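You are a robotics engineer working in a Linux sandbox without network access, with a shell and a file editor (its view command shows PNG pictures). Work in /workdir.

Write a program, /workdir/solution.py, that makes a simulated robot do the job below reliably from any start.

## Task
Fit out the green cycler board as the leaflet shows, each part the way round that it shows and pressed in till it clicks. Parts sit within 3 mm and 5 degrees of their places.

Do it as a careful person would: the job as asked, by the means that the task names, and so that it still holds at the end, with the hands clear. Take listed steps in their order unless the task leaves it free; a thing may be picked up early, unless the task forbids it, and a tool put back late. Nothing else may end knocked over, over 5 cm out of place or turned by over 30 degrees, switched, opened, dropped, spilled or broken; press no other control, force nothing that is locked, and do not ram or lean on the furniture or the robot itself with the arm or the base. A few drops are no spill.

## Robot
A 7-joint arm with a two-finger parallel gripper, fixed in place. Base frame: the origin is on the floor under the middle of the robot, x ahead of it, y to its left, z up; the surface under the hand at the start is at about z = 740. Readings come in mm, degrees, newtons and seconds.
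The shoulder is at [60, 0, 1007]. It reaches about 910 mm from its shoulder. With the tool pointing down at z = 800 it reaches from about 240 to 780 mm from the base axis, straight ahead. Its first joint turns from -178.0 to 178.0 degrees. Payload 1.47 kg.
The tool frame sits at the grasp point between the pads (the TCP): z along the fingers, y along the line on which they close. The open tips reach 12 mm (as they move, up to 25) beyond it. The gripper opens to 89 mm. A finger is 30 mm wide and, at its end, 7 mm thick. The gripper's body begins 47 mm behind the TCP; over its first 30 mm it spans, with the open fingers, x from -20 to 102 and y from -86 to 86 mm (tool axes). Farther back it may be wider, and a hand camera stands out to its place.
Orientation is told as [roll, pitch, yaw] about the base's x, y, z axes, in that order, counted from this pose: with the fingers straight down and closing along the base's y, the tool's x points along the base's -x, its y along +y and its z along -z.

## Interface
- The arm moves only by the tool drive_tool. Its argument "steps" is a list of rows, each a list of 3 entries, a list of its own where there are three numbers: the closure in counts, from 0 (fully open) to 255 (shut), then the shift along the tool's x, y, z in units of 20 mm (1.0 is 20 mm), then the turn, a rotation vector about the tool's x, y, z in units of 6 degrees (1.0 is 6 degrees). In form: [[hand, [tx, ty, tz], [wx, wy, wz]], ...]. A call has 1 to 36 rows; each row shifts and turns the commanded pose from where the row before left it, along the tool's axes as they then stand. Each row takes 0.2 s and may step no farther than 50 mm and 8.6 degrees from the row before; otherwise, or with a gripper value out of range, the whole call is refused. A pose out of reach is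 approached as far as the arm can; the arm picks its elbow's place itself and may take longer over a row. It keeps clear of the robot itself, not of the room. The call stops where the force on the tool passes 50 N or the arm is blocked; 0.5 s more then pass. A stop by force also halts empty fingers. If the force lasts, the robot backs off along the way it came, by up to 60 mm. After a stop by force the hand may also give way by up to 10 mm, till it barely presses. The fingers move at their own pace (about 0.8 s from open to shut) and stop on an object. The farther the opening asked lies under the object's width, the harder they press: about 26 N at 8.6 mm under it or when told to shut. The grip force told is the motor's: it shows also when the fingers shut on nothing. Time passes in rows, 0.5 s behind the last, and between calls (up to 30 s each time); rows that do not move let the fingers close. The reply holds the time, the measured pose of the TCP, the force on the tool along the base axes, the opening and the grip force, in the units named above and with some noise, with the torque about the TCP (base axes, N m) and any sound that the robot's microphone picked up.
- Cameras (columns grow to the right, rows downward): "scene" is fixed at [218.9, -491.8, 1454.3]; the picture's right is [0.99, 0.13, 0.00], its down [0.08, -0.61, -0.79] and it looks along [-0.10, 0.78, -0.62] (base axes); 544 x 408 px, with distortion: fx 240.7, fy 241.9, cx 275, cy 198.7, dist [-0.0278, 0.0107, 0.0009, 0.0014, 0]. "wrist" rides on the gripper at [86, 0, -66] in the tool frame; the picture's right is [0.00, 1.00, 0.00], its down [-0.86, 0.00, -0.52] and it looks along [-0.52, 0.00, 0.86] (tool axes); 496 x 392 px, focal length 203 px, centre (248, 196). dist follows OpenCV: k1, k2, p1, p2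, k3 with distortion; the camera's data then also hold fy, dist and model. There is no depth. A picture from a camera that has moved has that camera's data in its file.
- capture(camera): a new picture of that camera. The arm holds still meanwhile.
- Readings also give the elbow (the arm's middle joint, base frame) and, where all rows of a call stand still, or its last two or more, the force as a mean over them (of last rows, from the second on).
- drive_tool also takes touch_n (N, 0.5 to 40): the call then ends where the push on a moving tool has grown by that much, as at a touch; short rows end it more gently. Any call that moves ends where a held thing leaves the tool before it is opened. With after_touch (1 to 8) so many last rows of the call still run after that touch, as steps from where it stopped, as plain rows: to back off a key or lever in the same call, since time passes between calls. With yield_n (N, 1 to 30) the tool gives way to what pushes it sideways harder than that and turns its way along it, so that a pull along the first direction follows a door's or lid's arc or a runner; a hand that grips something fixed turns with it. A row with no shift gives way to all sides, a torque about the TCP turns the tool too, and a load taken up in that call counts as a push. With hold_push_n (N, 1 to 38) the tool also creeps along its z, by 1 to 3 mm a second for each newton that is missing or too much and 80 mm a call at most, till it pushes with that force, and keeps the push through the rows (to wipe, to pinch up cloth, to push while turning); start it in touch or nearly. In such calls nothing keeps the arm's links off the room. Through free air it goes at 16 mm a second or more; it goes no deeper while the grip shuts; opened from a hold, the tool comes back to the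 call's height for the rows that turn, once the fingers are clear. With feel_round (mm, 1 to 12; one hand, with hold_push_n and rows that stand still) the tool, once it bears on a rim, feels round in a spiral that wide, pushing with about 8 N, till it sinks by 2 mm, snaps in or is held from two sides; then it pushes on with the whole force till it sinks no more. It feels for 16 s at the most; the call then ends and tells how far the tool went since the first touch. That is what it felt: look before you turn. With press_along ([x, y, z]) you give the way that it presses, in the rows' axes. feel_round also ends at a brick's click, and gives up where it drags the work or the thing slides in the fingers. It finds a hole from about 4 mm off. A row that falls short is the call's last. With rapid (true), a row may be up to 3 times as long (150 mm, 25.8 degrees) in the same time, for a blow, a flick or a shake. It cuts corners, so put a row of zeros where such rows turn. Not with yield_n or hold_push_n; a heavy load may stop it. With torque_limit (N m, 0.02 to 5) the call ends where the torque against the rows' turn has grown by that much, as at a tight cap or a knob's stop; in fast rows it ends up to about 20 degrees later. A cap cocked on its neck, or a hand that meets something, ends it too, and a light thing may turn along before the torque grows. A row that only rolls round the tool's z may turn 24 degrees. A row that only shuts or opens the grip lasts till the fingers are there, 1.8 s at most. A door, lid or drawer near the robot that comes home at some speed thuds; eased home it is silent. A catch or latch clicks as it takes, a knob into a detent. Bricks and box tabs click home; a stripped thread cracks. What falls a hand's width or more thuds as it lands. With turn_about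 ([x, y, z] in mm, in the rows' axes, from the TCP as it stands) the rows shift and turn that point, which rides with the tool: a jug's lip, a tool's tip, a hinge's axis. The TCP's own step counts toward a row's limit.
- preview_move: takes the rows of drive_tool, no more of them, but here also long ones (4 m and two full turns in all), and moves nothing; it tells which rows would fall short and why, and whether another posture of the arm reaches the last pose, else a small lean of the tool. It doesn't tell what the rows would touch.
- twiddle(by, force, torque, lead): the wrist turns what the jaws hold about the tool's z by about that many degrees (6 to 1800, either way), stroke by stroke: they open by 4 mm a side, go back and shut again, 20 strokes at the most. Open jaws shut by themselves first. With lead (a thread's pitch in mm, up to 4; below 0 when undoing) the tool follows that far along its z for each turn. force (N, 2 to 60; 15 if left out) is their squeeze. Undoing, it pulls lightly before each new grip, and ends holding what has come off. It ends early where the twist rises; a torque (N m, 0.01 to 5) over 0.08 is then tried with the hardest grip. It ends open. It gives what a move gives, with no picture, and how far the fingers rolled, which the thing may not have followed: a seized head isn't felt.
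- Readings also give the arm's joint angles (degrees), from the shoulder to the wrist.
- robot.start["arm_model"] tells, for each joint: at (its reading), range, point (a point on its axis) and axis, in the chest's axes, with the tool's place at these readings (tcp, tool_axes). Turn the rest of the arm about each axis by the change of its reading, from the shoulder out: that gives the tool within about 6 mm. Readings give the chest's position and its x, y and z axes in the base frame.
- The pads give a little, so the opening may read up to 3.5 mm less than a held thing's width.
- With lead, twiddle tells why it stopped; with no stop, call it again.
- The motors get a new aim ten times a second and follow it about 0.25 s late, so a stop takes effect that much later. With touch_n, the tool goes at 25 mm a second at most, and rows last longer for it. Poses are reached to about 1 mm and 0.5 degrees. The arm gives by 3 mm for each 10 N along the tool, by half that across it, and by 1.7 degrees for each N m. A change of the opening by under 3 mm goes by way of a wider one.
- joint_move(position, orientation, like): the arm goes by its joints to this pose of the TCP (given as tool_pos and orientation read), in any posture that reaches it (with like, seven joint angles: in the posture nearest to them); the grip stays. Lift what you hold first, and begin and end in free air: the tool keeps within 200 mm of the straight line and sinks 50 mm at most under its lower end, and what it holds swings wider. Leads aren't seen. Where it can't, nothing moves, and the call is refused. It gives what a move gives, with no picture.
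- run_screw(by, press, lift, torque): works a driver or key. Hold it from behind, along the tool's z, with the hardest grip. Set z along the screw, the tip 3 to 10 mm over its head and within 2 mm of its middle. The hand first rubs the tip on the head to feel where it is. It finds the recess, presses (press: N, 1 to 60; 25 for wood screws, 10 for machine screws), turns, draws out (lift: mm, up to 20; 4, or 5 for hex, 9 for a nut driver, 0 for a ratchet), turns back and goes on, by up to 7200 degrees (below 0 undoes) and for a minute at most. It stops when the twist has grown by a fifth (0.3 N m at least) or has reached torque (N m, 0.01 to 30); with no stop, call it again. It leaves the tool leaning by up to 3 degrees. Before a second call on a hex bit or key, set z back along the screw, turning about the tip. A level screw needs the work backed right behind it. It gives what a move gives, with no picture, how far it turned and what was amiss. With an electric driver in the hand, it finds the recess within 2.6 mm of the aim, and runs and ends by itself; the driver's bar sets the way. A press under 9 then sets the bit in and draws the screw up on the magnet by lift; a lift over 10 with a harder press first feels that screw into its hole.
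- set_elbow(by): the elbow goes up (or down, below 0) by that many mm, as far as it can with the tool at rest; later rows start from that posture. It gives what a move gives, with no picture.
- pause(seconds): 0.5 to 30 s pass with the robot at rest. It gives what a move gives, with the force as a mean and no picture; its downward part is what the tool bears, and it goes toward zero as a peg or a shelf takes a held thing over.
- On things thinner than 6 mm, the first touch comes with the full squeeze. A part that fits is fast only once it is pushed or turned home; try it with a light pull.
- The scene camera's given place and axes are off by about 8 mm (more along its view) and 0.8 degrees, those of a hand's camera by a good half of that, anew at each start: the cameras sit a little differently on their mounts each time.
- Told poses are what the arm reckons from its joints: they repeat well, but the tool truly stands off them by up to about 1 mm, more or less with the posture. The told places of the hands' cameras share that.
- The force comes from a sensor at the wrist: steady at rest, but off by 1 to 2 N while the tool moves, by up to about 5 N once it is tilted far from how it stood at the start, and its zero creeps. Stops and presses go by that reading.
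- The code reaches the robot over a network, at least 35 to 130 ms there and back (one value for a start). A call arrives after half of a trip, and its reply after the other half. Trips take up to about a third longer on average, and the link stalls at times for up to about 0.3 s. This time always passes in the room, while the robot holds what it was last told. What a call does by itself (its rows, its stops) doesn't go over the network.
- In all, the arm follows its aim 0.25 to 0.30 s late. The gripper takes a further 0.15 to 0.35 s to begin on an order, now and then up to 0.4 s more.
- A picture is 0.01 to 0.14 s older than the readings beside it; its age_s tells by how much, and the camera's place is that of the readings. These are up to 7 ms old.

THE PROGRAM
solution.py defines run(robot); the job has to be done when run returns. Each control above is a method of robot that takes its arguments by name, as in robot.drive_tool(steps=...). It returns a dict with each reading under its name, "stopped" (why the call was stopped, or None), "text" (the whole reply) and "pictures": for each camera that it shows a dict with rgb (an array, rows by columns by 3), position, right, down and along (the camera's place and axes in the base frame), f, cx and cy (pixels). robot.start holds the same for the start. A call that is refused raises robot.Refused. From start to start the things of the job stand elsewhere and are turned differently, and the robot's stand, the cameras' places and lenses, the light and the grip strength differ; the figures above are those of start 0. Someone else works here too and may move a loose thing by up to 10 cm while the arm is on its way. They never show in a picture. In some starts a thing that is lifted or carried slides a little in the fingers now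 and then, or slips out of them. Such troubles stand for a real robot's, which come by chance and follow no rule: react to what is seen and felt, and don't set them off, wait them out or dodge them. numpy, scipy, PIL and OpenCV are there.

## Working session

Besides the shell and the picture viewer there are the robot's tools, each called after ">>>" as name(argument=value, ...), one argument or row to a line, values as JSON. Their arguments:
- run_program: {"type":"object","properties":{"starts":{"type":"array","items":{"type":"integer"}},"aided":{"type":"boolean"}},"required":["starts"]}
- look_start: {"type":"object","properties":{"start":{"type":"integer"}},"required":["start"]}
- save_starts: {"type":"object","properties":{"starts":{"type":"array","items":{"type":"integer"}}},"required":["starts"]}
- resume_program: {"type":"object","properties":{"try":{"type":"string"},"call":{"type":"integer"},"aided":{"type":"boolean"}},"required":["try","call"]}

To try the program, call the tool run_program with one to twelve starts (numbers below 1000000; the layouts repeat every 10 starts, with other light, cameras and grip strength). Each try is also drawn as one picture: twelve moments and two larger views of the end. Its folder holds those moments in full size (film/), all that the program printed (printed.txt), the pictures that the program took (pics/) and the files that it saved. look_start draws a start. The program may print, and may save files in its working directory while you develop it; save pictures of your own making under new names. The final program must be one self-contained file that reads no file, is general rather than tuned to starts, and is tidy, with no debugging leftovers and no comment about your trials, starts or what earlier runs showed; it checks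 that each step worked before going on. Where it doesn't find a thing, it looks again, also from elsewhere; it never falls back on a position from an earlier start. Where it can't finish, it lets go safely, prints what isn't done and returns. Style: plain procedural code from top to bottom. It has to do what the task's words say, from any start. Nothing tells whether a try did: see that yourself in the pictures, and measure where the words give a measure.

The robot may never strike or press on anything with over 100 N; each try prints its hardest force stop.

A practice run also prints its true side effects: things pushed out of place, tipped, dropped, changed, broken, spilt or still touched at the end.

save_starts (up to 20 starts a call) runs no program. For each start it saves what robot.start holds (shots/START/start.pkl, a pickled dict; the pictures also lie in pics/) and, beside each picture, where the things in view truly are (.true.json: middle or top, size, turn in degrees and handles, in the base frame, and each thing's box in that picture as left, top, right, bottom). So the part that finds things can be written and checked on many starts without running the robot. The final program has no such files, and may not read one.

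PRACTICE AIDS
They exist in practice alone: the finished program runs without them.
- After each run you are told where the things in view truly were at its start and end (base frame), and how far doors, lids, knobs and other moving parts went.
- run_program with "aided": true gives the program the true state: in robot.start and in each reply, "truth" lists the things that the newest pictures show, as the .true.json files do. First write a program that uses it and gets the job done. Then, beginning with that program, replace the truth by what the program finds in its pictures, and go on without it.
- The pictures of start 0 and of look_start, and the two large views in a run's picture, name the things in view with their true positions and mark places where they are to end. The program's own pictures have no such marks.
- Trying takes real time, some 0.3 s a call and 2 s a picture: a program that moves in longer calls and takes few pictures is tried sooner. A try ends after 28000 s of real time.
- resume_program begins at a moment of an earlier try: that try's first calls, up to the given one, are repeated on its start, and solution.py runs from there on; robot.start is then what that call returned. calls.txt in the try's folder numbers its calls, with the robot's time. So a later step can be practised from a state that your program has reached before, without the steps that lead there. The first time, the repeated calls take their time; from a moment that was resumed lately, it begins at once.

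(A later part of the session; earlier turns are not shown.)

```bash
cd /workdir; ls; wc -l src/*.py; cat dev/build.sh dev/dbg.sh dev/final.sh; cat dev/dbg_tail.py
```

```text
dev
pics
runs
shots
solution.py
src
start0
   166 src/a_shapes.py
   123 src/b_edges.py
    29 src/c_hand.py
   107 src/d_board.py
    84 src/d_parts.py
   146 src/e_arm.py
   123 src/f_colours.py
   284 src/g_find.py
   195 src/h_room.py
   204 src/i_look.py
   217 src/j_grips.py
   346 src/k_job.py
  2024 total
#!/bin/bash
cd /workdir; cat src/*.py dev/dbg_tail.py > dev/sol.py
#!/bin/bash
cd /workdir; dev/build.sh; cp dev/sol.py solution.py; python -c "import ast;ast.parse(open('solution.py').read())"; python -m pyflakes solution.py 2>/dev/null
#!/bin/bash
cd /workdir; cat src/*.py | grep -v '#DEV$' > solution.py; python -c "import solution"; wc -l solution.py


# ---- dev only
import pickle, time
np.set_printoptions(precision=1, suppress=True, linewidth=200)
KEPT, FITS, T0, LOG = [], [], time.process_time(), []
def note(*a):
    line = "%4.0f #%d " % (getattr(S, "now", 0), len(KEPT) - 1) + " ".join(str(x) for x in a)
    if hasattr(S, "robot"):
        with open("log.txt", "a") as f: print(line, file=f)
    elif getattr(S, "verbose", 0): print(line)
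def show6(A, B): return offset(A, B) * [1, 1, 1, 57.3, 57.3, 57.3]
def spot(T, ref=None):
    if ref is not None: return show6(ref, T)
    M = inv(S.board) @ T
    return "%s t%.0f y%.0f" % (M[:3, 3].round(), np.degrees(np.arccos(np.clip(M[2, 2], -1, 1))), np.degrees(np.arctan2(M[1, 0], M[0, 0])))
def keep(view):
    view.n = len(KEPT)
    KEPT.append(dict(rgb=view.rgb, f=view.f, centre=view.centre, told=view.told, tool=view.tool, opening=view.opening,
                     loose=[(p.shape.name, p.pose) for p in S.loose], fitted=[(p.shape.name, p.pose) for p in S.fitted]))
def keep_fit(view, fit): FITS.append((view.n, fit.shape.name, fit.pose))
def keep_due(view, due):
    if view.n < len(KEPT): KEPT[view.n]["due"] = due
def finish():
    pickle.dump(dict(views=KEPT, fits=FITS, board=S.board, mount=S.mount, holders=[T for _, T in S.fixtures[3:]], clutter=S.clutter, rests=getattr(S, "rests", [])), open("out.pkl", "wb"))
    note("end; cpu %.0f" % (time.process_time() - T0), "fitted", len(S.fitted))
def photograph():
    drive(still(1)); r = S.robot.capture(camera="wrist"); v = view_of(r["pictures"]["wrist"]); KEPT[-1]["truth"] = r.get("truth"); return v
_take, _run = take_reading, run
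class Abort(BaseException): pass
HITS = []
def take_reading(reply):
    S.now = reply.get("t", 0)
    _take(reply)
    if "passed its limit" in str(reply["stopped"]) or "blocked" in str(reply["stopped"]): HITS.append(1)
    if len(HITS) >= MAX_HITS or S.now > MAX_TIME or len(KEPT) > MAX_PICS:
        try: view_of(S.robot.capture(camera="wrist")["pictures"]["wrist"])
        except Exception: pass
        raise Abort("hits %d t %.0f pics %d" % (len(HITS), S.now, len(KEPT)))
    return reply
MAX_HITS, MAX_TIME, MAX_PICS = 2, 2400, 190
def run(robot):
    try: _run(robot)
    except Abort as e:
        note("ABORT", e); print("ABORT", e); finish()
    except Exception:
        import traceback; note(traceback.format_exc()); finish(); raise
```

```bash
cd /workdir; cat src/k_job.py
```

```text
# ---------------------------------------------------------------- the job

PUSH, MOST_JOLTS = 22, 4


def holds(plan):
    return plan.width - 4.5 < S.opening < plan.width + 2.5


def back_off(opening):
    """Lets go and draws the fingers out."""
    S.held, start = None, S.tool
    set_opening(opening)
    move(start, raised(start, 42), stride=12)


def ease(idle):
    """Gives way to the force on the tool until little of it is left."""
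    for _ in range(3):
        force = S.force - idle
        if np.linalg.norm(force) > 4:
            move(shift(0.12 * (force + S.tool[:3, 2] * (force @ S.tool[:3, 2]))) @ S.tool, stride=2)


def overhang(part):
    """The shift that takes a part out from under the board's edge, where it may lie with a corner."""
    points, half = apply(inv(S.board) @ part.pose, part.shape.rim), BOARD.pieces[0].half[:2]
    axis = np.argmax(np.abs(points.mean(0)[:2]) - half)
    inside = half + 1.5 - np.abs(points[points[:, 2] < 14.5, :2])
    return S.board[:3, axis] * np.sign(points[:, axis].mean()) * min(inside[inside.min(1) > 0, axis].max(initial=0), 9)


def still_there(part):
    """Takes a last look at a part from over it. Whether it lies as it did."""
    before, view = part.pose, stage(photograph())
    review(view)
    if not any(other is part for other in S.loose):
        return False
    if not track(part, view):
        part.sure, part.views = 0.6, [view]
        return False
    if not part.shape.round and len(part.views) > 2 and not getattr(part, "checked", False):
        tracked, part.checked = part.pose, True
        refit(part, part.views)
        part.pose = tracked if same_pose(part.shape, tracked, part.pose, 2.5, 8) else part.pose
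    return same_pose(part.shape, before, part.pose, 2, 5)


def allow_for_skew(part, plan, goal):
    """Tells from the opening how far a part that was taken askew has turned in between the fingers."""
    square = goal @ inv(plan.grip)
    poses = nudged(square, np.linspace(0, 1, 13)[:, None] * offset(square, part.pose))
    spans = np.ptp(apply(poses, part.shape.corners) @ goal[:3, 1], axis=1)
    best = np.abs(spans - S.opening).argmin()
    plan.grip, plan.width = inv(poses[best]) @ goal, spans[best]


def pick_up(part, plan):
    """Takes a part as planned. Whether it is in the hand."""
    before, tips = part.pose, apply(plan.pick, finger_points(plan.openings[0], 99))
    height = max(apply(before, part.shape.corners)[:, 2].max() + 12 - tips[:, 2].min(), 20)
    aim_opening(plan.openings[0])
    if not travel(raised(plan.pick, height)):
        S.failures.append(plan.pick)
        return False
    if not still_there(part):
        return False
    goal = shift(middle_of(part) - apply(before, part.shape.body.mid)) @ plan.pick if part.shape.round else part.pose @ inv(before) @ plan.pick
    move(raised(goal, height - 8))
    settle(raised(goal, height - 8), 0.5)
    drive(still(2))
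    idle = S.force[2]
    move(goal, stride=5, touch_n=6)
    if not alike(S.tool, goal, 1.5): note("down", show6(goal, S.tool), S.force.round(1))  #DEV
    if alike(S.tool, goal, 2.5):
        set_opening(0)
        if abs(S.opening - plan.width) > 1: note("shut", S.opening, plan.width, S.force.round(1))  #DEV
        if S.opening > plan.width + 1.5 and not plan.seated and not part.shape.round:
            allow_for_skew(part, plan, goal)
        if holds(plan):
            S.held, plan.grip, start = part, plan.grip @ inv(goal) @ S.tool, S.tool
            S.load, out = inv(plan.grip), shift(overhang(part))
            drive(rows_through([out @ raised(start, 1), out @ raised(start, 16)], 4) + still(2))
            if S.force[2] < idle - 1.5 or out[:3, 3].any(): note("lifted", out[:3, 3].round(1), S.opening, S.force.round(1))  #DEV
            if S.force[2] > idle - 2.2:
                return True
            move(start, stride=4, touch_n=8)
            part.tries += 3
    S.failures.append(plan.pick)
    back_off(plan.openings[0])
    part.sure, part.views = 0.6, []
    return False


def hover_over(part, plan, height):
    """Brings the held part over its place and sees how it sits in the hand. Gives the view, or None if the part is not there."""
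    if not travel(shift(0, 0, height) @ plan.target @ plan.grip) or not holds(plan):
        return None
    view = stage(photograph())
    plan.grips = fit_in_hand(part, view, plan.grip)
    plan.grip = plan.grips[0]
    return view


def set_down_at(part, plan):
    """Sets the held part down at a rest, and looks how it lies."""
    taken = plan.grip
    if hover_over(part, plan, 22) is None:
        return False
    goal = plan.target @ plan.grip if angle_between(taken, plan.grip) < 15 else plan.target @ taken
    goal = shift(UP * (apply(plan.target, part.shape.corners)[:, 2].min() - apply(goal @ inv(plan.grip), part.shape.corners)[:, 2].min())) @ goal
    move(shift(0, 0, 7) @ goal, stride=10)
    move(shift(0, 0, -4) @ goal, stride=2, touch_n=3)
    note("set down", show6(goal, S.tool)[:3], S.force.round(1))  #DEV
    part.pose = set_down(part.shape, (S.tool @ inv(plan.grip))[None])[0]
    back_off(plan.openings[1])
    part.views, part.checked = [], True
    part.sure, part.lead = (1, 1) if track(part, stage(photograph())) else (0.6, 0)
    return True


def put_away(part, plan):
    """Sets down a held part that cannot go where it was to go, to be looked at anew."""
    part.pose, shape, others = S.tool @ inv(plan.grip), part.shape, [other for other in S.loose if other is not part]
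    faces = steady_faces(shape)
    costs = awkwardness(np.array([resting_on(shape, face, S.board[:3, 3] + UP) @ plan.grip for face in faces]), np.full(len(faces), plan.width))
    for face in faces[np.argsort(costs)[:np.isfinite(costs).sum()]]:
        rest = choose_rest(room_for(placed(others)), part, others, face, *[(plan.grip, plan.width)] * 2) if holds(plan) else None
        if rest is not None:
            plan.target, plan.openings = rest[0] @ inv(plan.grip), (0, rest[1])
            if set_down_at(part, plan):
                part.lead = 0
                return
    if holds(plan):
        travel(aloft(pose(S.tool[:3, :3], min(S.rests, key=lambda rest: np.linalg.norm(rest - S.board[:3, 3]), default=on_board(0, -130)))))
        move(shift(0, 0, -160) @ S.tool, stride=5, touch_n=4)
    part.pose = S.tool @ inv(plan.grip)
    back_off(min(plan.width + 12, OPENINGS[-1]))
    lose(part)


def caught():
    """Whether the held part is stopped both ways along the pads, as it is in its socket and not beside it."""
    start, way, stops = S.tool, unit(np.cross(S.tool[:3, 1], UP)), []
    for sign in (1, -1):
        stops.append(move(shift(3.5 * sign * way) @ start, stride=0.7, touch_n=4)["stopped"])
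        move(start, stride=2)
    note("caught", [bool(stop) for stop in stops])  #DEV
    return all(stops)


def feel_in(part, plan, goal):
    """Lowers the held part to its seat, feeling for the socket, and presses. Whether it went in."""
    entry, latched, over = part.shape.entry, S.latched, shift(0, 0, part.shape.entry + 4) @ goal
    move(shift(0, 0, 6) @ over, over, stride=8)
    settle(over)
    idle = S.force
    move(shift(0, 0, -1) @ goal, stride=2, touch_n=4)
    note("touch", spot(S.tool, goal) @ np.kron(np.eye(2), goal[:3, :3].T @ S.board[:3, :3]), S.force.round(1), S.latched - latched)  #DEV
    if S.latched <= latched and (S.tool - goal)[2, 3] > 1.5:
        drive(still(10), hold_push_n=12, feel_round=4, press_along=(-UP @ S.tool[:3, :3]).tolist())
        note("felt", spot(S.tool, goal) @ np.kron(np.eye(2), goal[:3, :3].T @ S.board[:3, :3]), S.force.round(1), S.latched - latched)  #DEV
    if S.latched <= latched and (S.tool - goal)[2, 3] < entry - 1:
        move(shift(0, 0, -9 - (S.tool - goal)[2, 3]) @ S.tool, stride=1, touch_n=PUSH)
        note("pushed", spot(S.tool, goal) @ np.kron(np.eye(2), goal[:3, :3].T @ S.board[:3, :3]), S.force.round(1), S.latched - latched)  #DEV
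    ease(idle)
    if S.latched > latched or ((S.tool - goal)[2, 3] < entry - 4 and holds(plan) and caught()):
        return True
    move(shift(0, 0, entry + 10 - (S.tool - goal)[2, 3]) @ S.tool, stride=4)
    return False


def press_in(part, plan):
    """Puts the held part into its socket. Whether it went in."""
    view = hover_over(part, plan, part.shape.entry + 14)
    if view is None or len(plan.grips) < 2:
        return False
    seat, room = board_here(view) @ inv(S.board) @ plan.target, room_for(placed(S.loose, part))
    for grip in plan.grips:
        if holds(plan) and depths_in(room.fingers, (seat @ grip)[None], finger_points(plan.width, 4))[0, 0] < 2 and feel_in(part, plan, seat @ grip):
            return True
    return False


def standing(part, seat):
    """Looks how far a part stands over its seat; None if it is not in that seat the right way round."""
    view, shape = stage(photograph()), part.shape
    part.pose = board_here(view) @ inv(S.board) @ seat
    views = close_views([view], part)
    if not views:
        return None
    Ts = np.array([part.pose @ shift(0, 0, z) @ turn("z", a) for z in np.arange(0, shape.entry + 1, 1.5) for a in (0, 180)])
    S.held = part
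    T = best_of(views, shape, Ts, 1, True)
    fit = judge(views, shape, refine(views, shape, T, [2, 2, 2], (T[0], stiffness((0.3, 0.3, 2), 0.6))))
    S.held = None
    note("standing", spot(fit.pose, part.pose)[[0, 1, 2, 5]], "c%.2f e%.2f" % (fit.colour, fit.edges))  #DEV
    keep_fit(view, fit)  #DEV
    return (fit.pose - part.pose)[2, 3] if fit.sure > 0.55 and same_pose(shape, part.pose, fit.pose, 15, 10) else None


def press_on(part, seat):
    """Presses on a part with the shut fingertips, held across it."""
    top = apply(seat, (0, 0, part.shape.height))
    tools = np.array([shift(top + UP * fingertip(0)) @ pose(S.board[:3, :3]) @ turn("z", a) @ pose(FINGERS_DOWN) for a in range(0, 360, 30)])
    joints, good = postures(tools)
    costs = crowding(room_for(placed(S.loose, part)), shift(0, 0, 2) @ tools, 0) + strain(joints, tools) + np.abs(tools[:, :3, 0] @ S.board[:3, 0]) + 99 * ~good
    aim_opening(0)
    goal = tools[np.argmin(costs)]
    if costs.min() < 99 and travel(shift(0, 0, part.shape.entry + 8) @ goal):
        drive(still(3))
        move(shift(0, 0, -1) @ goal, stride=3, touch_n=4)
        move(shift(0, 0, -11 - (S.tool - goal)[2, 3]) @ S.tool, stride=1, touch_n=PUSH + 6)
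        note("pressed on", spot(S.tool, goal), S.force.round(1), S.latched, len(S.fitted))  #DEV
        move(shift(0, 0, 20) @ S.tool, stride=10)
        back_off(60)


def make_fast(part, seat, latched):
    """Makes sure, by eye and by ear, that a part which stands in its socket is home: more must be latched than before."""
    height = standing(part, seat)
    for _ in range(2):
        if height is not None and (S.latched <= latched or height > 2.5):
            press_on(part, seat)
            height = standing(part, seat)
    if height is None or height > 2.5:
        part.sure, part.views = 0.6, []
        return False
    S.loose, part.pose = [other for other in S.loose if other is not part], seat
    S.fitted.append(part)
    lay_ground()
    return True


def carry_out(part, plan, seat):
    """Makes one planned move. Whether the part is fitted after it."""
    grips = S.grips[part.shape.name]
    plan.width, plan.grip = grips.widths[plan.number], grips.tools[plan.number]
    plan.target = plan.place @ inv(plan.grip)
    note("plan", part.shape.name, "%.1f" % plan.cost, "seat" if plan.seated else "rest", spot(part.pose), "tilt", tilt_of(plan.pick).round(), tilt_of(plan.place).round(), np.round(plan.openings, 1), "carry %.1f press %.1f" % (grips.carry[plan.number], grips.press[plan.number]))  #DEV
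    if not pick_up(part, plan):
        return False
    latched = S.latched
    if plan.seated and press_in(part, plan):
        back_off(plan.openings[1])
        return make_fast(part, seat, latched)
    if plan.seated or not set_down_at(part, plan):
        S.failures += [plan.place] if holds(plan) else []
        put_away(part, plan)
    return False


def in_the_way(part, seat):
    """The loose parts that lie on the board near a seat."""
    return [other for other in S.loose if other is not part and (np.abs(apply(inv(S.board), middle_of(other))[:2]) < BOARD.pieces[0].half[:2] + 5).all()
            and np.linalg.norm((middle_of(other) - seat[:3, 3])[:2]) < 110 and other.tries < 4]


def fit_part(shape, seat):
    """Brings a part of this kind to its seat. Whether it is fitted."""
    S.failures = []
    for _ in range(16):
        if S.traces or not any(part.shape is shape for part in S.loose):
            look_again(shape)
        choice = [part for part in S.loose if part.shape is shape]
        if not choice or min(part.tries for part in choice) > 9 or S.jolts >= MOST_JOLTS:
            return False
        part = min(choice, key=lambda part: (np.linalg.norm(middle_of(part) - seat[:3, 3]) > 40, part.tries // 3, -part.pose[2, 2]))
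        mover = next(iter(in_the_way(part, seat)), part)
        mover.tries += 1
        if not examine(mover):
            continue
        if mover is part and part.tries < 7 and np.linalg.norm((part.pose - seat)[:2, 3]) < 2 and same_pose(shape, part.pose, seat, 14, 8):
            latched = S.latched
            press_on(part, seat)
            if make_fast(part, seat, latched - 1):
                return True
            continue
        home = seat if mover is part else S.board @ shift(next(at for kind, at in STEPS if kind is mover.shape))
        plan = plan_move(mover, home, [other for other in S.loose if other is not mover], mover is not part)
        if plan is None:
            note("no plan", mover.shape.name, spot(mover.pose))  #DEV
            mover.sure = min(mover.sure, 0.7)
        elif carry_out(mover, plan, seat):
            return True
    return False


def is_taken(at):
    return any(np.linalg.norm(part.pose[:3, 3] - on_board(*at)) < 5 for part in S.fitted)


def check_board():
    """Strikes off the fitted parts that are no longer in their seats, and presses on the others while fewer are latched than fitted."""
    views = [view for x in (-90, 0, 90) for view in looks_at(on_board(x, 0, 40), [(90, 25)], 180, 120)]
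    for part in [part for part in S.fitted if sum(gone(part, view) for view in views) > 1]:
        lose(part)
    lay_ground()
    for part in S.fitted[::-1]:
        covered = part.shape is CONVERTER and any(other.shape is HEAT_SINK for other in S.fitted)
        if S.latched < len(S.fitted) and not covered and S.jolts < MOST_JOLTS:
            press_on(part, part.pose)
    note("checked", len(S.fitted), S.latched)  #DEV


def take_bearings(start):
    """Finds the board, the holders, the parts and the free places on the bench. Whether the board was found."""
    views = find_board(start)
    if views is None:
        return False
    views += survey(0)
    furnish(S.board, find_holders(views))
    views = [stage(view) for view in views]
    take_stock(views, BENCH, 0.55)
    S.clutter = map_clutter(views)
    S.rests = find_rests(views)
    lay_ground()
    note("stock", len(S.loose), len(S.rests), show6(np.eye(4), S.mount))  #DEV
    return True


def run(robot):
    vars(S).update(robot=robot, arm=read_arm(robot.start), bias=np.zeros(3), pictures=0, closure=0, latched=0, jolts=0, mount=np.eye(4), tint=np.zeros(3),
                   held=None, loose=[], fitted=[], mistakes=[], traces=[], failures=[], grips={}, clutter=np.zeros(MAP_SIZE, np.float32))
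    take_reading(robot.start)
    if not take_bearings(robot.start):
        print("Not done: the board was not found, so no part is fitted.")
        return
    for _ in range(2):
        for part in S.loose:
            part.tries = 0
        for shape, at in STEPS:
            bears = shape is not HEAT_SINK or any(part.shape is CONVERTER for part in S.fitted)
            if not is_taken(at) and bears and S.jolts < MOST_JOLTS:
                note("==== step", [a for _, a in STEPS].index(at), shape.name)  #DEV
                fit_part(shape, S.board @ shift(at))
        check_board()
        if len(S.fitted) == len(STEPS):
            break
    move(aloft(S.tool))
    for shape, at in STEPS:
        if not is_taken(at):
            print(f"Not done: the {shape.name} at x = {at[0]}, y = {at[1]} mm on the board.")
    finish()  #DEV
```

```bash
cd /workdir; cat src/d_parts.py src/e_arm.py src/h_room.py
```

```text
# ---------------------------------------------------------------- the parts

def relay(paint):
    return [box(0, 0, 26.7, 26.7, 0, 25.8, paint), box(0, -10.5, 22.4, 3.4, 25.8, 25.8, "white"), box(0, 3.5, 19, 3.5, 25.8, 25.8, "dark print"),
            box(8, -3, 1.2, 6.5, -10, 0, "brass"), box(-8, -3, 1.2, 6.5, -10, 0, "brass"), box(0, 9, 6.5, 1.2, -10, 0, "brass")]


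def fuse(paint):
    return ([box(0, 0, 28.8, 8.8, 0, 20.9, paint)] + [box(0, y, 14, 0, 8, 18, "light print") for y in (-4.4, 4.4)]
            + [box(x, 0, 8, 1.6, -11, 0, "steel") for x in (-8.4, 8.4)])


def terminal_block():
    return ([box(0, 0, 21.7, 16.7, 0, 17.8, "orange"), box(0, 0, 18, 7, -8, 0, "orange")]
            + [box(x, -8.35, 6, 0, 5, 13, "black") for x in (-5, 5)] + [disc(x, 3, 5.6, 17.8, 17.8, "steel") for x in (-5, 5)])


def converter():
    return ([box(0, 0, 57.8, 35.8, 0, 13, "steel"), box(0, -17.9, 52, 0, 1.5, 11, "red"), box(0, -8.7, 27, 5.5, 13, 13, "dark print")]
            + [box(x, 0, 4.3, 4.3, 13, 13, "black") for x in (-20, 20)] + [box(x, y, 2, 2, -7, 0, "brass") for x, y in ((-22, 0), (22, 8), (22, -8))])


def heat_sink():
    return ([box(0, 0, 56, 34, 0, 16, "navy")] + [box(x, 0, 3.6, 3.6, -7, 0, "navy") for x in (-20, 20)]
            + [box(4.95 * (k + 0.5), 0, 1.6, 6, 16, 16, "navy") for k in range(-5, 5)]
            + [box(4.95 * (k + 0.5), 0, 1.6, 32, 16, 16, "light print") for k in range(-5, 5)])


def display():
    return [box(0, 0, 55.8, 25.8, 0, 14, "black"), box(0, 3.1, 48, 15.6, 14, 14, "screen"), box(0, -9.3, 48, 4.5, 14, 14, "white"),
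            box(0, 0, 32, 2.5, -7, 0, "brass")]


def knob(paint):
    return [disc(0, 0, 19.8, 0, 17, paint), disc(0, 0, 6, 0, 0, "black")]


def marks_of(pieces, skin):
    """For each paint that stands out on a face: that paint, its skin samples, and the plain ones next to them."""
    paints, marks = np.array([b.paint if is_mark(b) else "" for b in pieces])[skin[:, 8].astype(int)], []
    for paint, face in sorted(set(zip(paints, skin[:, 7]))):
        mark = (paints == paint) & (skin[:, 7] == face)
        if paint not in ("", pieces[0].paint):
            near = np.linalg.norm(skin[:, None, :3] - skin[mark, :3], axis=2).min(1) < 4
            marks.append((paint, mark, near & (paints == "") & (skin[:, 7] == face)))
    return marks


def part_model(name, pieces, fits):
    """fits: the turns about its axis, in degrees, that leave a part looking the same."""
    body, low = pieces[0], min(b.mid[2] - b.half[2] for b in pieces)
    shape = model(pieces, name=name, fits=fits, body=body, paint=body.paint, pins=-low, height=2 * body.half[2], round=body.kind == "round")
    shape.entry = 11 if shape.round else shape.pins
    shape.skins = [skin_samples(pieces, step) for step in (np.sqrt(np.prod(body.half) ** (2 / 3) / 9), 1.7)]
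    shape.marks = marks_of(pieces, shape.skins[1])
    edges = edge_samples(shape.solids, 6)
    shape.rim = np.float32(edges[edges[:, 12] == 0, :3])
    return shape


BLUE_RELAY, GREY_RELAY = (part_model(f"{name} relay", relay(paint), (0,)) for name, paint in (("blue", "sky"), ("grey", "grey")))
FUSES = [part_model(f"{paint} fuse", fuse(paint), (0, 180)) for paint in ("red", "yellow", "blue", "green")]
TERMINAL = part_model("terminal block", terminal_block(), (0,))
CONVERTER = part_model("converter", converter(), (0,))
HEAT_SINK = part_model("heat sink", heat_sink(), (0, 180))
DISPLAY = part_model("display", display(), (0,))
KNOBS = [part_model(f"{paint} knob", knob(paint), tuple(range(0, 360, 30))) for paint in ("red", "white")]

KINDS = [BLUE_RELAY, TERMINAL, HEAT_SINK, KNOBS[0], *FUSES, DISPLAY, GREY_RELAY, CONVERTER, KNOBS[1]]

# The leaflet's steps in their order: each part with its place on the board.
STEPS = ([(shape, (x, 45, 28)) for shape, x in zip((BLUE_RELAY, GREY_RELAY, GREY_RELAY, BLUE_RELAY), COLUMNS)]
         + [(shape, (x, -8, 28.7)) for shape, x in zip(FUSES, COLUMNS)]
         + [(TERMINAL, (x, -55, 26.4)) for x in COLUMNS]
         + [(CONVERTER, (105, 47, 24.8)), (HEAT_SINK, (105, 47, 37.9)), (DISPLAY, (105, -6, 25))]
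         + [(shape, (x, -53, 24)) for shape, x in zip(KNOBS, (80, 130))])

HOLDER = model([box(0, 0, 160, 240, 0, 17, "foam")], 4)
BACKDROP = [(model([box(0, 75, 422, 153, 0, 320, None)], 99), shift(0, 108.5, 1) @ turn("x", -33)),
            (model([box(0, 50, 1300, 100, 0, 480, None)], 99), shift(0, 301))]
BENCH = ((-492, 396), (-190, 298))
BENCH_HEIGHT = 740


# ---------------------------------------------------------------- the arm

FINGERS_DOWN = np.diag([-1.0, 1.0, -1.0])
CAMERA_IN_TOOL = (86.4, 0, -66.2)
COUNTS, OPENINGS = (255, 220, 190, 160, 130, 100, 50, 0), (0, 11.9, 22.7, 32.8, 43.9, 54, 72, 88.9)


def read_arm(start):
    arm, chest = start["arm_model"], pose(np.array(start["chest axes"]).T, start["chest position"])
    axes = unit(np.array(arm["axis"]) @ chest[:3, :3].T)
    tool = chest @ pose(Rotation.from_matrix(np.array(arm["tool_axes"]).T).as_matrix(), arm["tcp"])
    return SimpleNamespace(at=np.radians(arm["at"]), range=np.radians(arm["range"]), points=apply(chest, arm["point"]), axes=axes,
                           cross=np.cross(np.eye(3), axes[:, None]), tool=tool)


def forward(joints):
    """For each row of joint angles: the tool's pose, and a point and the direction of each joint's axis."""
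    arm = S.arm
    T, points, axes = np.tile(np.eye(4), (len(joints), 1, 1)), [], []
    for k, change in enumerate((joints - arm.at).T[:, :, None, None]):
        points.append(T[:, :3, :3] @ arm.points[k] + T[:, :3, 3])
        axes.append(T[:, :3, :3] @ arm.axes[k])
        T[:, :3, :3] = T[:, :3, :3] @ (np.eye(3) + np.sin(change) * arm.cross[k] + (1 - np.cos(change)) * (arm.cross[k] @ arm.cross[k]))
        T[:, :3, 3] = points[-1] - T[:, :3, :3] @ arm.points[k]
    return T @ arm.tool, np.stack(points, 1), np.stack(axes, 1)


def bearing_of(tools):
    return np.arctan2(tools[:, 1, 3] - S.arm.points[0, 1], tools[:, 0, 3] - S.arm.points[0, 0])


def solve_joints(tools, joints, rounds=40):
    """Joint angles near the given ones that reach the tool poses with the elbow up, and whether they do."""
    bearing = bearing_of(tools)
    low, high = (S.arm.range + (0.12, -0.12)).T
    for n in range(rounds):
        reached, points, axes = forward(joints)
        turned = Rotation.from_matrix(tools[:, :3, :3] @ reached[:, :3, :3].transpose(0, 2, 1)).as_rotvec()
        error = np.hstack([(tools - reached)[:, :3, 3] / 300, turned])
        J = np.concatenate([np.cross(axes, reached[:, None, :3, 3] - points) / 300, axes], 2)
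        wish = np.zeros_like(joints)
        if n < rounds - 8:
            wish[:, 0], wish[:, 2] = 0.2 * (bearing - joints[:, 0]), -0.2 * joints[:, 2]
        for _ in range(2):
            rest = error[..., None] - J.transpose(0, 2, 1) @ wish[..., None]
            step = wish + (J @ np.linalg.solve(J.transpose(0, 2, 1) @ J + 1e-3 * np.eye(6), rest))[..., 0]
            J[((joints <= low) & (step < 0)) | ((joints >= high) & (step > 0))] = 0
        step *= 0.5 / np.maximum(np.abs(step).max(1, keepdims=True), 0.5)
        joints = np.clip(joints + step, low, high)
    return joints, np.linalg.norm(error, axis=1) < 2e-3


def strain(joints, tools):
    """How far postures are from plain ones, with the elbow over the line to the tool and the joints clear of their stops."""
    near_stops = (0.45 - np.abs(joints[..., None] - S.arm.range)).clip(0).sum((1, 2)) + (-0.5 - joints[:, 5]).clip(0) + 4 * (joints[:, 3] - 2.8).clip(0)
    return (joints[:, 0] - bearing_of(tools)) ** 2 + 0.3 * joints[:, 2] ** 2 + 0.1 * joints[:, 4] ** 2 + 2 * near_stops


def postures(tools):
    """A plain posture for each tool pose, and whether there is one."""
    seeds = np.array([[[bearing, 0, 0, 1.6, 0, 1.4, roll] for roll in (-1.8, 1.8)] for bearing in bearing_of(tools)])
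    joints, good = solve_joints(np.repeat(tools, 2, 0), seeds.reshape(-1, 7))
    best = np.where(good, strain(joints, np.repeat(tools, 2, 0)), np.inf).reshape(-1, 2).argmin(1) + 2 * np.arange(len(tools))
    return joints[best], good[best]


def take_reading(reply):
    S.tool = pose(Rotation.from_euler("xyz", reply["orientation"], degrees=True).as_matrix() @ FINGERS_DOWN, reply["tool_pos"] + S.bias)
    S.joints, S.opening, S.force = np.radians(reply["joint angles"]), reply["opening"], np.array(reply["ft_force"])
    heard, stopped = str(reply.get("heard")), str(reply["stopped"])
    S.latched += heard.count("snap") + heard.count("click") - heard.count("pop")
    S.jolts += "passed its limit" in stopped or "blocked" in stopped
    if reply["stopped"] or reply.get("heard"): note("   >", str(reply["stopped"]).split(";")[0].replace("the force on the tool", "F")[:70], reply.get("heard"), S.force.round(1), S.opening)  #DEV
    return reply


def rows_through(goals, stride):
    rows, here = [], S.tool
    for goal in goals:
        whole = offset(here, goal)
        n = int(max(1, np.ceil(np.linalg.norm(whole[:3]) / stride), np.ceil(np.degrees(np.linalg.norm(whole[3:])) / 8)))
        between = nudged(here, np.arange(n + 1)[:, None] / n * whole)
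        rows += [[S.closure, (step[:3] / 20).tolist(), (np.degrees(step[3:]) / 6).tolist()] for step in offset(between[:-1], between[1:])] + still(1)
        here = goal
    return rows


def still(count):
    return [[S.closure, [0, 0, 0], [0, 0, 0]]] * count


def drive(rows, **options):
    for first in range(0, len(rows), 36):
        reply = take_reading(S.robot.drive_tool(steps=rows[first:first + 36], **options))
        if reply["stopped"]:
            break
    return reply


def move(*goals, stride=30, **options):
    """Takes the tool through these poses on straight lines."""
    return drive(rows_through(goals, stride), **options)


def settle(goal, within=0.3):
    """Takes out what is left between the tool and a pose that it has all but reached."""
    for _ in range(4):
        left = offset(S.tool, goal)
        if np.linalg.norm(left[:3]) < within and np.degrees(np.linalg.norm(left[3:])) < within:
            break
        move(goal)


def aim_opening(width):
    S.closure = int(round(np.interp(width, OPENINGS, COUNTS)))


def set_opening(width):
    aim_opening(width)
    drive(still(1))
    drive(still(2))


def swing(goal, joints):
    angles = Rotation.from_matrix(goal[:3, :3] @ FINGERS_DOWN).as_euler("xyz", degrees=True)
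    return take_reading(S.robot.joint_move(position=(goal[:3, 3] - S.bias).tolist(), orientation=angles.tolist(), like=np.degrees(joints).tolist()))


def photograph():
    drive(still(1))
    return view_of(S.robot.capture(camera="wrist")["pictures"]["wrist"])


def view_of(picture):
    """A picture of the hand camera, made ready for measuring. The tool's readings are brought into line with the camera's place."""
    S.pictures += 1
    drift = (picture["position"] - apply(S.tool, CAMERA_IN_TOOL)).clip(-2, 2) / min(S.pictures, 10)
    S.bias, S.tool = S.bias + drift, shift(drift) @ S.tool
    view = SimpleNamespace(rgb=picture["rgb"], f=picture["f"], centre=np.array([picture["cx"], picture["cy"]]) - 0.5, lens=None,
                           told=camera_pose(picture), tool=S.tool, opening=S.opening)
    view.cam = view.told @ S.mount
    view.depth = hand_depths(view)
    keep(view)  #DEV
    return view


# ---------------------------------------------------------------- room for the hand

MAP_LOW, MAP_SIZE = np.array([-680, -360]), (760, 1240)
FINGER_MARGINS, BODY_MARGINS = (0.5, 1.5, 3, 5), (3, 5, 8, 12)


def height_map(things, heights):
    """A map of heights over the bench, by the square mm, with these things added."""
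    heights = heights.copy()
    for shape, T in things:
        M = inv(S.board) @ T
        for piece in shape.solids:
            corners = apply(M, corners_of(piece.mid, piece.half))[:, :2] - MAP_LOW
            low, high = (np.clip(edge, 0, MAP_SIZE[::-1]).astype(int) for edge in (corners.min(0), corners.max(0) + 2))
            x, y = np.meshgrid(np.arange(low[0], high[0]) + MAP_LOW[0], np.arange(low[1], high[1]) + MAP_LOW[1])
            sky = apply(inv(M), np.stack([x, y, np.full(x.shape, 500)], -1))
            patch = heights[low[1]:high[1], low[0]:high[0]]
            np.maximum(patch, 500 - cast(sky, np.broadcast_to(np.float32(-M[2, :3]), sky.shape), piece), out=patch)
    return heights


def widened(heights, margins):
    return np.stack([cv2.dilate(heights, np.ones((2 * int(margin) + 1,) * 2, np.uint8)) for margin in margins], -1)


def lay_ground():
    """Maps the things that stay where they are."""
    S.heights = height_map(S.fixtures + placed(S.fitted), np.zeros(MAP_SIZE, np.float32))
    S.ground_high, S.ground_low = (spread_out(S.heights, np.ones((5, 5), np.uint8)) for spread_out in (cv2.dilate, cv2.erode))
    busy = np.maximum(S.heights, S.clutter.clip(0, 100))
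    S.air_for_hand, S.air_for_arm = widened(np.maximum(busy, 54), [15])[..., 0] + 10, widened(np.maximum(busy, 25 * on_bench()), [50])[..., 0] + 60


def room_for(things):
    """The heights that the fingers and the rest of the hand must stay over, for each of their margins."""
    heights = height_map(things, S.heights)
    return SimpleNamespace(heights=heights, fingers=widened(heights, FINGER_MARGINS) + 0.8, body=widened(heights, BODY_MARGINS) + np.float32(BODY_MARGINS),
                           clutter=S.clutter)


def shell(x, y, z, step):
    """Points on the faces of the block that spans these three ranges."""
    axes = [np.linspace(low, high, int(np.ceil(abs(high - low) / step)) + 1) for low, high in (x, y, z)]
    points = np.stack(np.meshgrid(*axes), -1).reshape(-1, 3)
    return points[((points == points.min(0)) | (points == points.max(0))).any(1)]


def finger_points(opening, step):
    y, z = opening / 2, fingertip(opening)
    one = np.vstack([shell((-15, 15), (y, y + 6.3), (z, z - 15), step), shell((-15, 15), (y, y + 6.3), (z - 20, z - 40), 2 * step),
                     shell((-8.5, 8.5), (y + 7, y + 14), (z - 11.5, z - 42), 2 * step)])
    return np.vstack([one, one * (1, -1, 1)])


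def body_points(opening):
    links = np.array([(x, *(np.multiply(a, 1 - t) + np.multiply(b, t))) for wide, outline in finger_outlines(opening)[2:] for x in (-wide, 0, wide)
                      for a, b in zip(outline[:3], outline[1:4]) for t in (0, 0.25, 0.5, 0.75)])
    return np.vstack([links, links * (1, -1, 1), PALM])


PALM = np.vstack([shell((-22, 22), (-50, 50), (-47, -48), 14), shell((-28, 28), (-50, 50), (-85, -86), 14), shell((-35, 35), (-50, 50), (-120, -150), 25),
                  shell((-56, -28), (-16, 16), (-83, -125), 16), shell((68, 106), (-13, 13), (-62, -110), 14), shell((35, 68), (-13, 13), (-105, -130), 26),
                  [(45 * np.cos(a), 45 * np.sin(a), z) for a in np.arange(12) * np.pi / 6 for z in range(-190, -300, -25)]])


def depths_in(levels, tools, points):
    """For each pose of the tool, how deep these points of it reach into a map of heights, or into each of a stack of maps."""
    places = apply(np.float32(inv(S.board) @ tools), points)
    cells = (places[..., :2] - MAP_LOW + 0.5).astype(int)
    heights = levels[cells[..., 1].clip(0, MAP_SIZE[0] - 1), cells[..., 0].clip(0, MAP_SIZE[1] - 1)]
    return (heights - places[..., 2].reshape(places.shape[:2] + (1,) * (levels.ndim - 2))).max(1, initial=-1e6)


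def crowding(room, tools, opening, step=3.0):
    """For each pose of the hand: 0 with room to spare, more the nearer it comes to things, infinite where it would touch them."""
    fingers, body = finger_points(opening, step), body_points(opening)
    near = np.hstack([depths_in(room.fingers, tools, fingers), depths_in(room.body, tools, body)]) > 0
    unsure = depths_in(room.clutter, tools, fingers).clip(0) / 12 + (depths_in(room.clutter, tools, body) + 5).clip(0) / 4
    return np.where(near[:, 0] | near[:, 4], np.inf, near @ (0, 1.2, 0.5, 0.2, 0, 0.6, 0.3, 0.15) + unsure)


def arm_depths(joints):
    """For each posture, how far the wrist and the forearm are too low over what lies under them."""
    points = forward(joints)[1]
    return np.max([depths_in(S.air_for_arm, np.array([shift(place) for place in points[:, 5] + t * (points[:, 3] - points[:, 5])]), np.zeros((1, 3)))
                   for t in (0, 0.25, 0.5)], 0)


def hand_and_load():
    """Points that outline the hand and what it holds, in the tool's frame."""
    load = [apply(S.load, S.held.shape.corners)] if S.held else []
    return np.vstack([finger_points(S.opening, 99), finger_points(np.interp(S.closure, COUNTS[::-1], OPENINGS[::-1]), 99), body_points(OPENINGS[-1]), *load])


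def aloft(tool):
    """A pose straight above this one, in which the hand and what it holds are clear of the parts on the bench and on the board."""
    return shift(0, 0, max(0, S.board[2, 3] + 76 - apply(tool, hand_and_load())[:, 2].min())) @ tool


def upright(tool, share):
    """A pose with this share of its lean taken out."""
    return shift(tool[:3, 3]) @ turn(np.cross(tool[:3, 2], -UP) + 1e-9, share * tilt_of(tool)) @ pose(tool[:3, :3])


def porches(tool, joints):
    """Ways from a pose to where the arm can swing: straight up, then perhaps forward, away from the leaflet, and upright.
    Each with its length, its poses, and the posture at its end."""
    ways, outline = [], hand_and_load()
    clutter, back = widened(S.clutter.clip(0, 100), [10])[..., 0] + 10, apply(inv(S.board), tool[:3, 3])[1]
    for forth in np.unique((back - np.array([300, 90, 20, -50, -120])).clip(0)):
        line = np.array([shift(-t * S.board[:3, 1]) @ aloft(tool) for t in np.linspace(0, forth, 12)])
        least = depths_in(clutter, line, outline).max().clip(0)
        for higher, share in itertools.product((0, 30, 80), (0, 0.5, 1) if tilt_of(tool) > 15 else (0,)):
            over, front = shift(0, 0, least + higher) @ line[[0, -1]]
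            ways.append((forth + 1.5 * higher + 200 * share, [over, front, upright(front, share)]))
    ends, good = solve_joints(np.array([poses[-1] for _, poses in ways]), np.tile(joints, (len(ways), 1)), 20)
    return [SimpleNamespace(length=length, poses=poses, joints=end) for (length, poses), end, fine in zip(ways, ends, good) if fine]


def pass_through(poses):
    """Takes the tool through these poses, leaving out those that it is at already. Whether it came to the last."""
    steps = [pose_after for before, pose_after in zip([S.tool, *poses], poses) if not alike(before, pose_after, 1.5)]
    if steps:
        move(*steps)
    return alike(S.tool, poses[-1], 3)


def can_swing(start, end):
    """Whether the arm stays well clear of everything as it goes by its joints from one posture to another."""
    joints = np.linspace(start, end, 8 + int(np.abs(end - start).max() / 0.06))
    return depths_in(S.air_for_hand, forward(joints)[0], hand_and_load()).max() < 0 and arm_depths(joints).max() < 0


def alike(one, other, within):
    return np.linalg.norm((one - other)[:3, 3]) < within and angle_between(one, other) < within


def swing_across(goal, joints):
    """Goes by the joints to a pose, in stages that turn no joint by more than a third of a turn. Whether nothing stopped it."""
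    stages = np.linspace(S.joints, joints, 2 + int(np.abs(joints - S.joints).max() / 2.1))[1:]
    return not any(swing(tool, posture)["stopped"] for tool, posture in zip([*forward(stages)[0][:-1], goal], stages))


def route(outs, ins):
    """The shortest way out and way in between which the arm can swing, if need be by way of a high, plain posture."""
    pairs = sorted(itertools.product(outs, ins), key=lambda pair: pair[0].length + pair[1].length)
    for out, into in pairs:
        if out.length + into.length < 330 and can_swing(out.joints, into.joints):
            return out, [], into
    if pairs:
        ends = np.array([end.joints for end in pairs[0]])
        high = np.r_[bearing_of(forward(ends)[0]).mean(), np.radians((-15, 0, 115, 0, 80)), ends[:, 6].mean()]
        out, into = (next((end for end in sorted(some, key=lambda end: end.length) if can_swing(end.joints, high)), None) for some in (outs, ins))
        if out and into:
            return out, [high], into
    return None


def unfold():
    """Takes the tool up, to the front and upright, out of a posture from which the arm cannot swing."""
    over, (x, y, _) = aloft(S.tool), apply(inv(S.board), S.tool[:3, 3])
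    front = shift(S.board[:3, 1] * min(-40 - y, 0) + 30 * UP) @ over
    note("unfold", np.degrees(S.joints).round())  #DEV
    pass_through([over, front, pose(upright(over, 1)[:3, :3], apply(S.board, (np.clip(x, -250, 250), -40, 240)))])


def travel(goal, joints=None):
    """Takes the tool up, across and down to a pose. Whether it got there."""
    if np.linalg.norm((S.tool - goal)[:2, 3]) < 12 and angle_between(S.tool, goal) < 12:
        return pass_through([goal])
    ins, refused = porches(goal, postures(goal[None])[0][0] if joints is None else joints), []
    for n in range(8):
        outs = [out for out in porches(S.tool, S.joints) if len(refused) < 4 or tilt_of(out.poses[-1]) < 16]
        for out in outs:
            out.joints = S.joints if alike(out.poses[-1], S.tool, 2) else out.joints
        way = route(outs, ins)
        if way is None and n < 4 and S.tool[2, 3] < S.board[2, 3] + 220:
            unfold()
            continue
        if way is None or not pass_through(way[0].poses):
            break
        out, high, into = way
        try:
            if can_swing(S.joints, [*high, into.joints][0]):
                arrived = all(swing_across(forward(posture[None])[0][0], posture) for posture in high) and swing_across(into.poses[-1], into.joints)
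                if out.length + into.length > 200 or high or np.abs(S.joints - into.joints).max() > 0.3: note("way", round(out.length), round(into.length), "high" * len(high), np.degrees(S.joints - into.joints).round())  #DEV
                return arrived and pass_through([*into.poses[::-1], goal])
        except S.robot.Refused:
            note("refused", round(out.length), round(into.length), "high" * len(high), np.degrees(S.joints).round(), np.degrees(into.joints).round())  #DEV
            refused.append(into.poses[-1])
            ins = [one for one in ins if one is not into and sum(angle_between(one.poses[-1], other) < 1 for other in refused) < 2]
    note("no way", spot(S.tool), spot(goal))  #DEV
    return False
```

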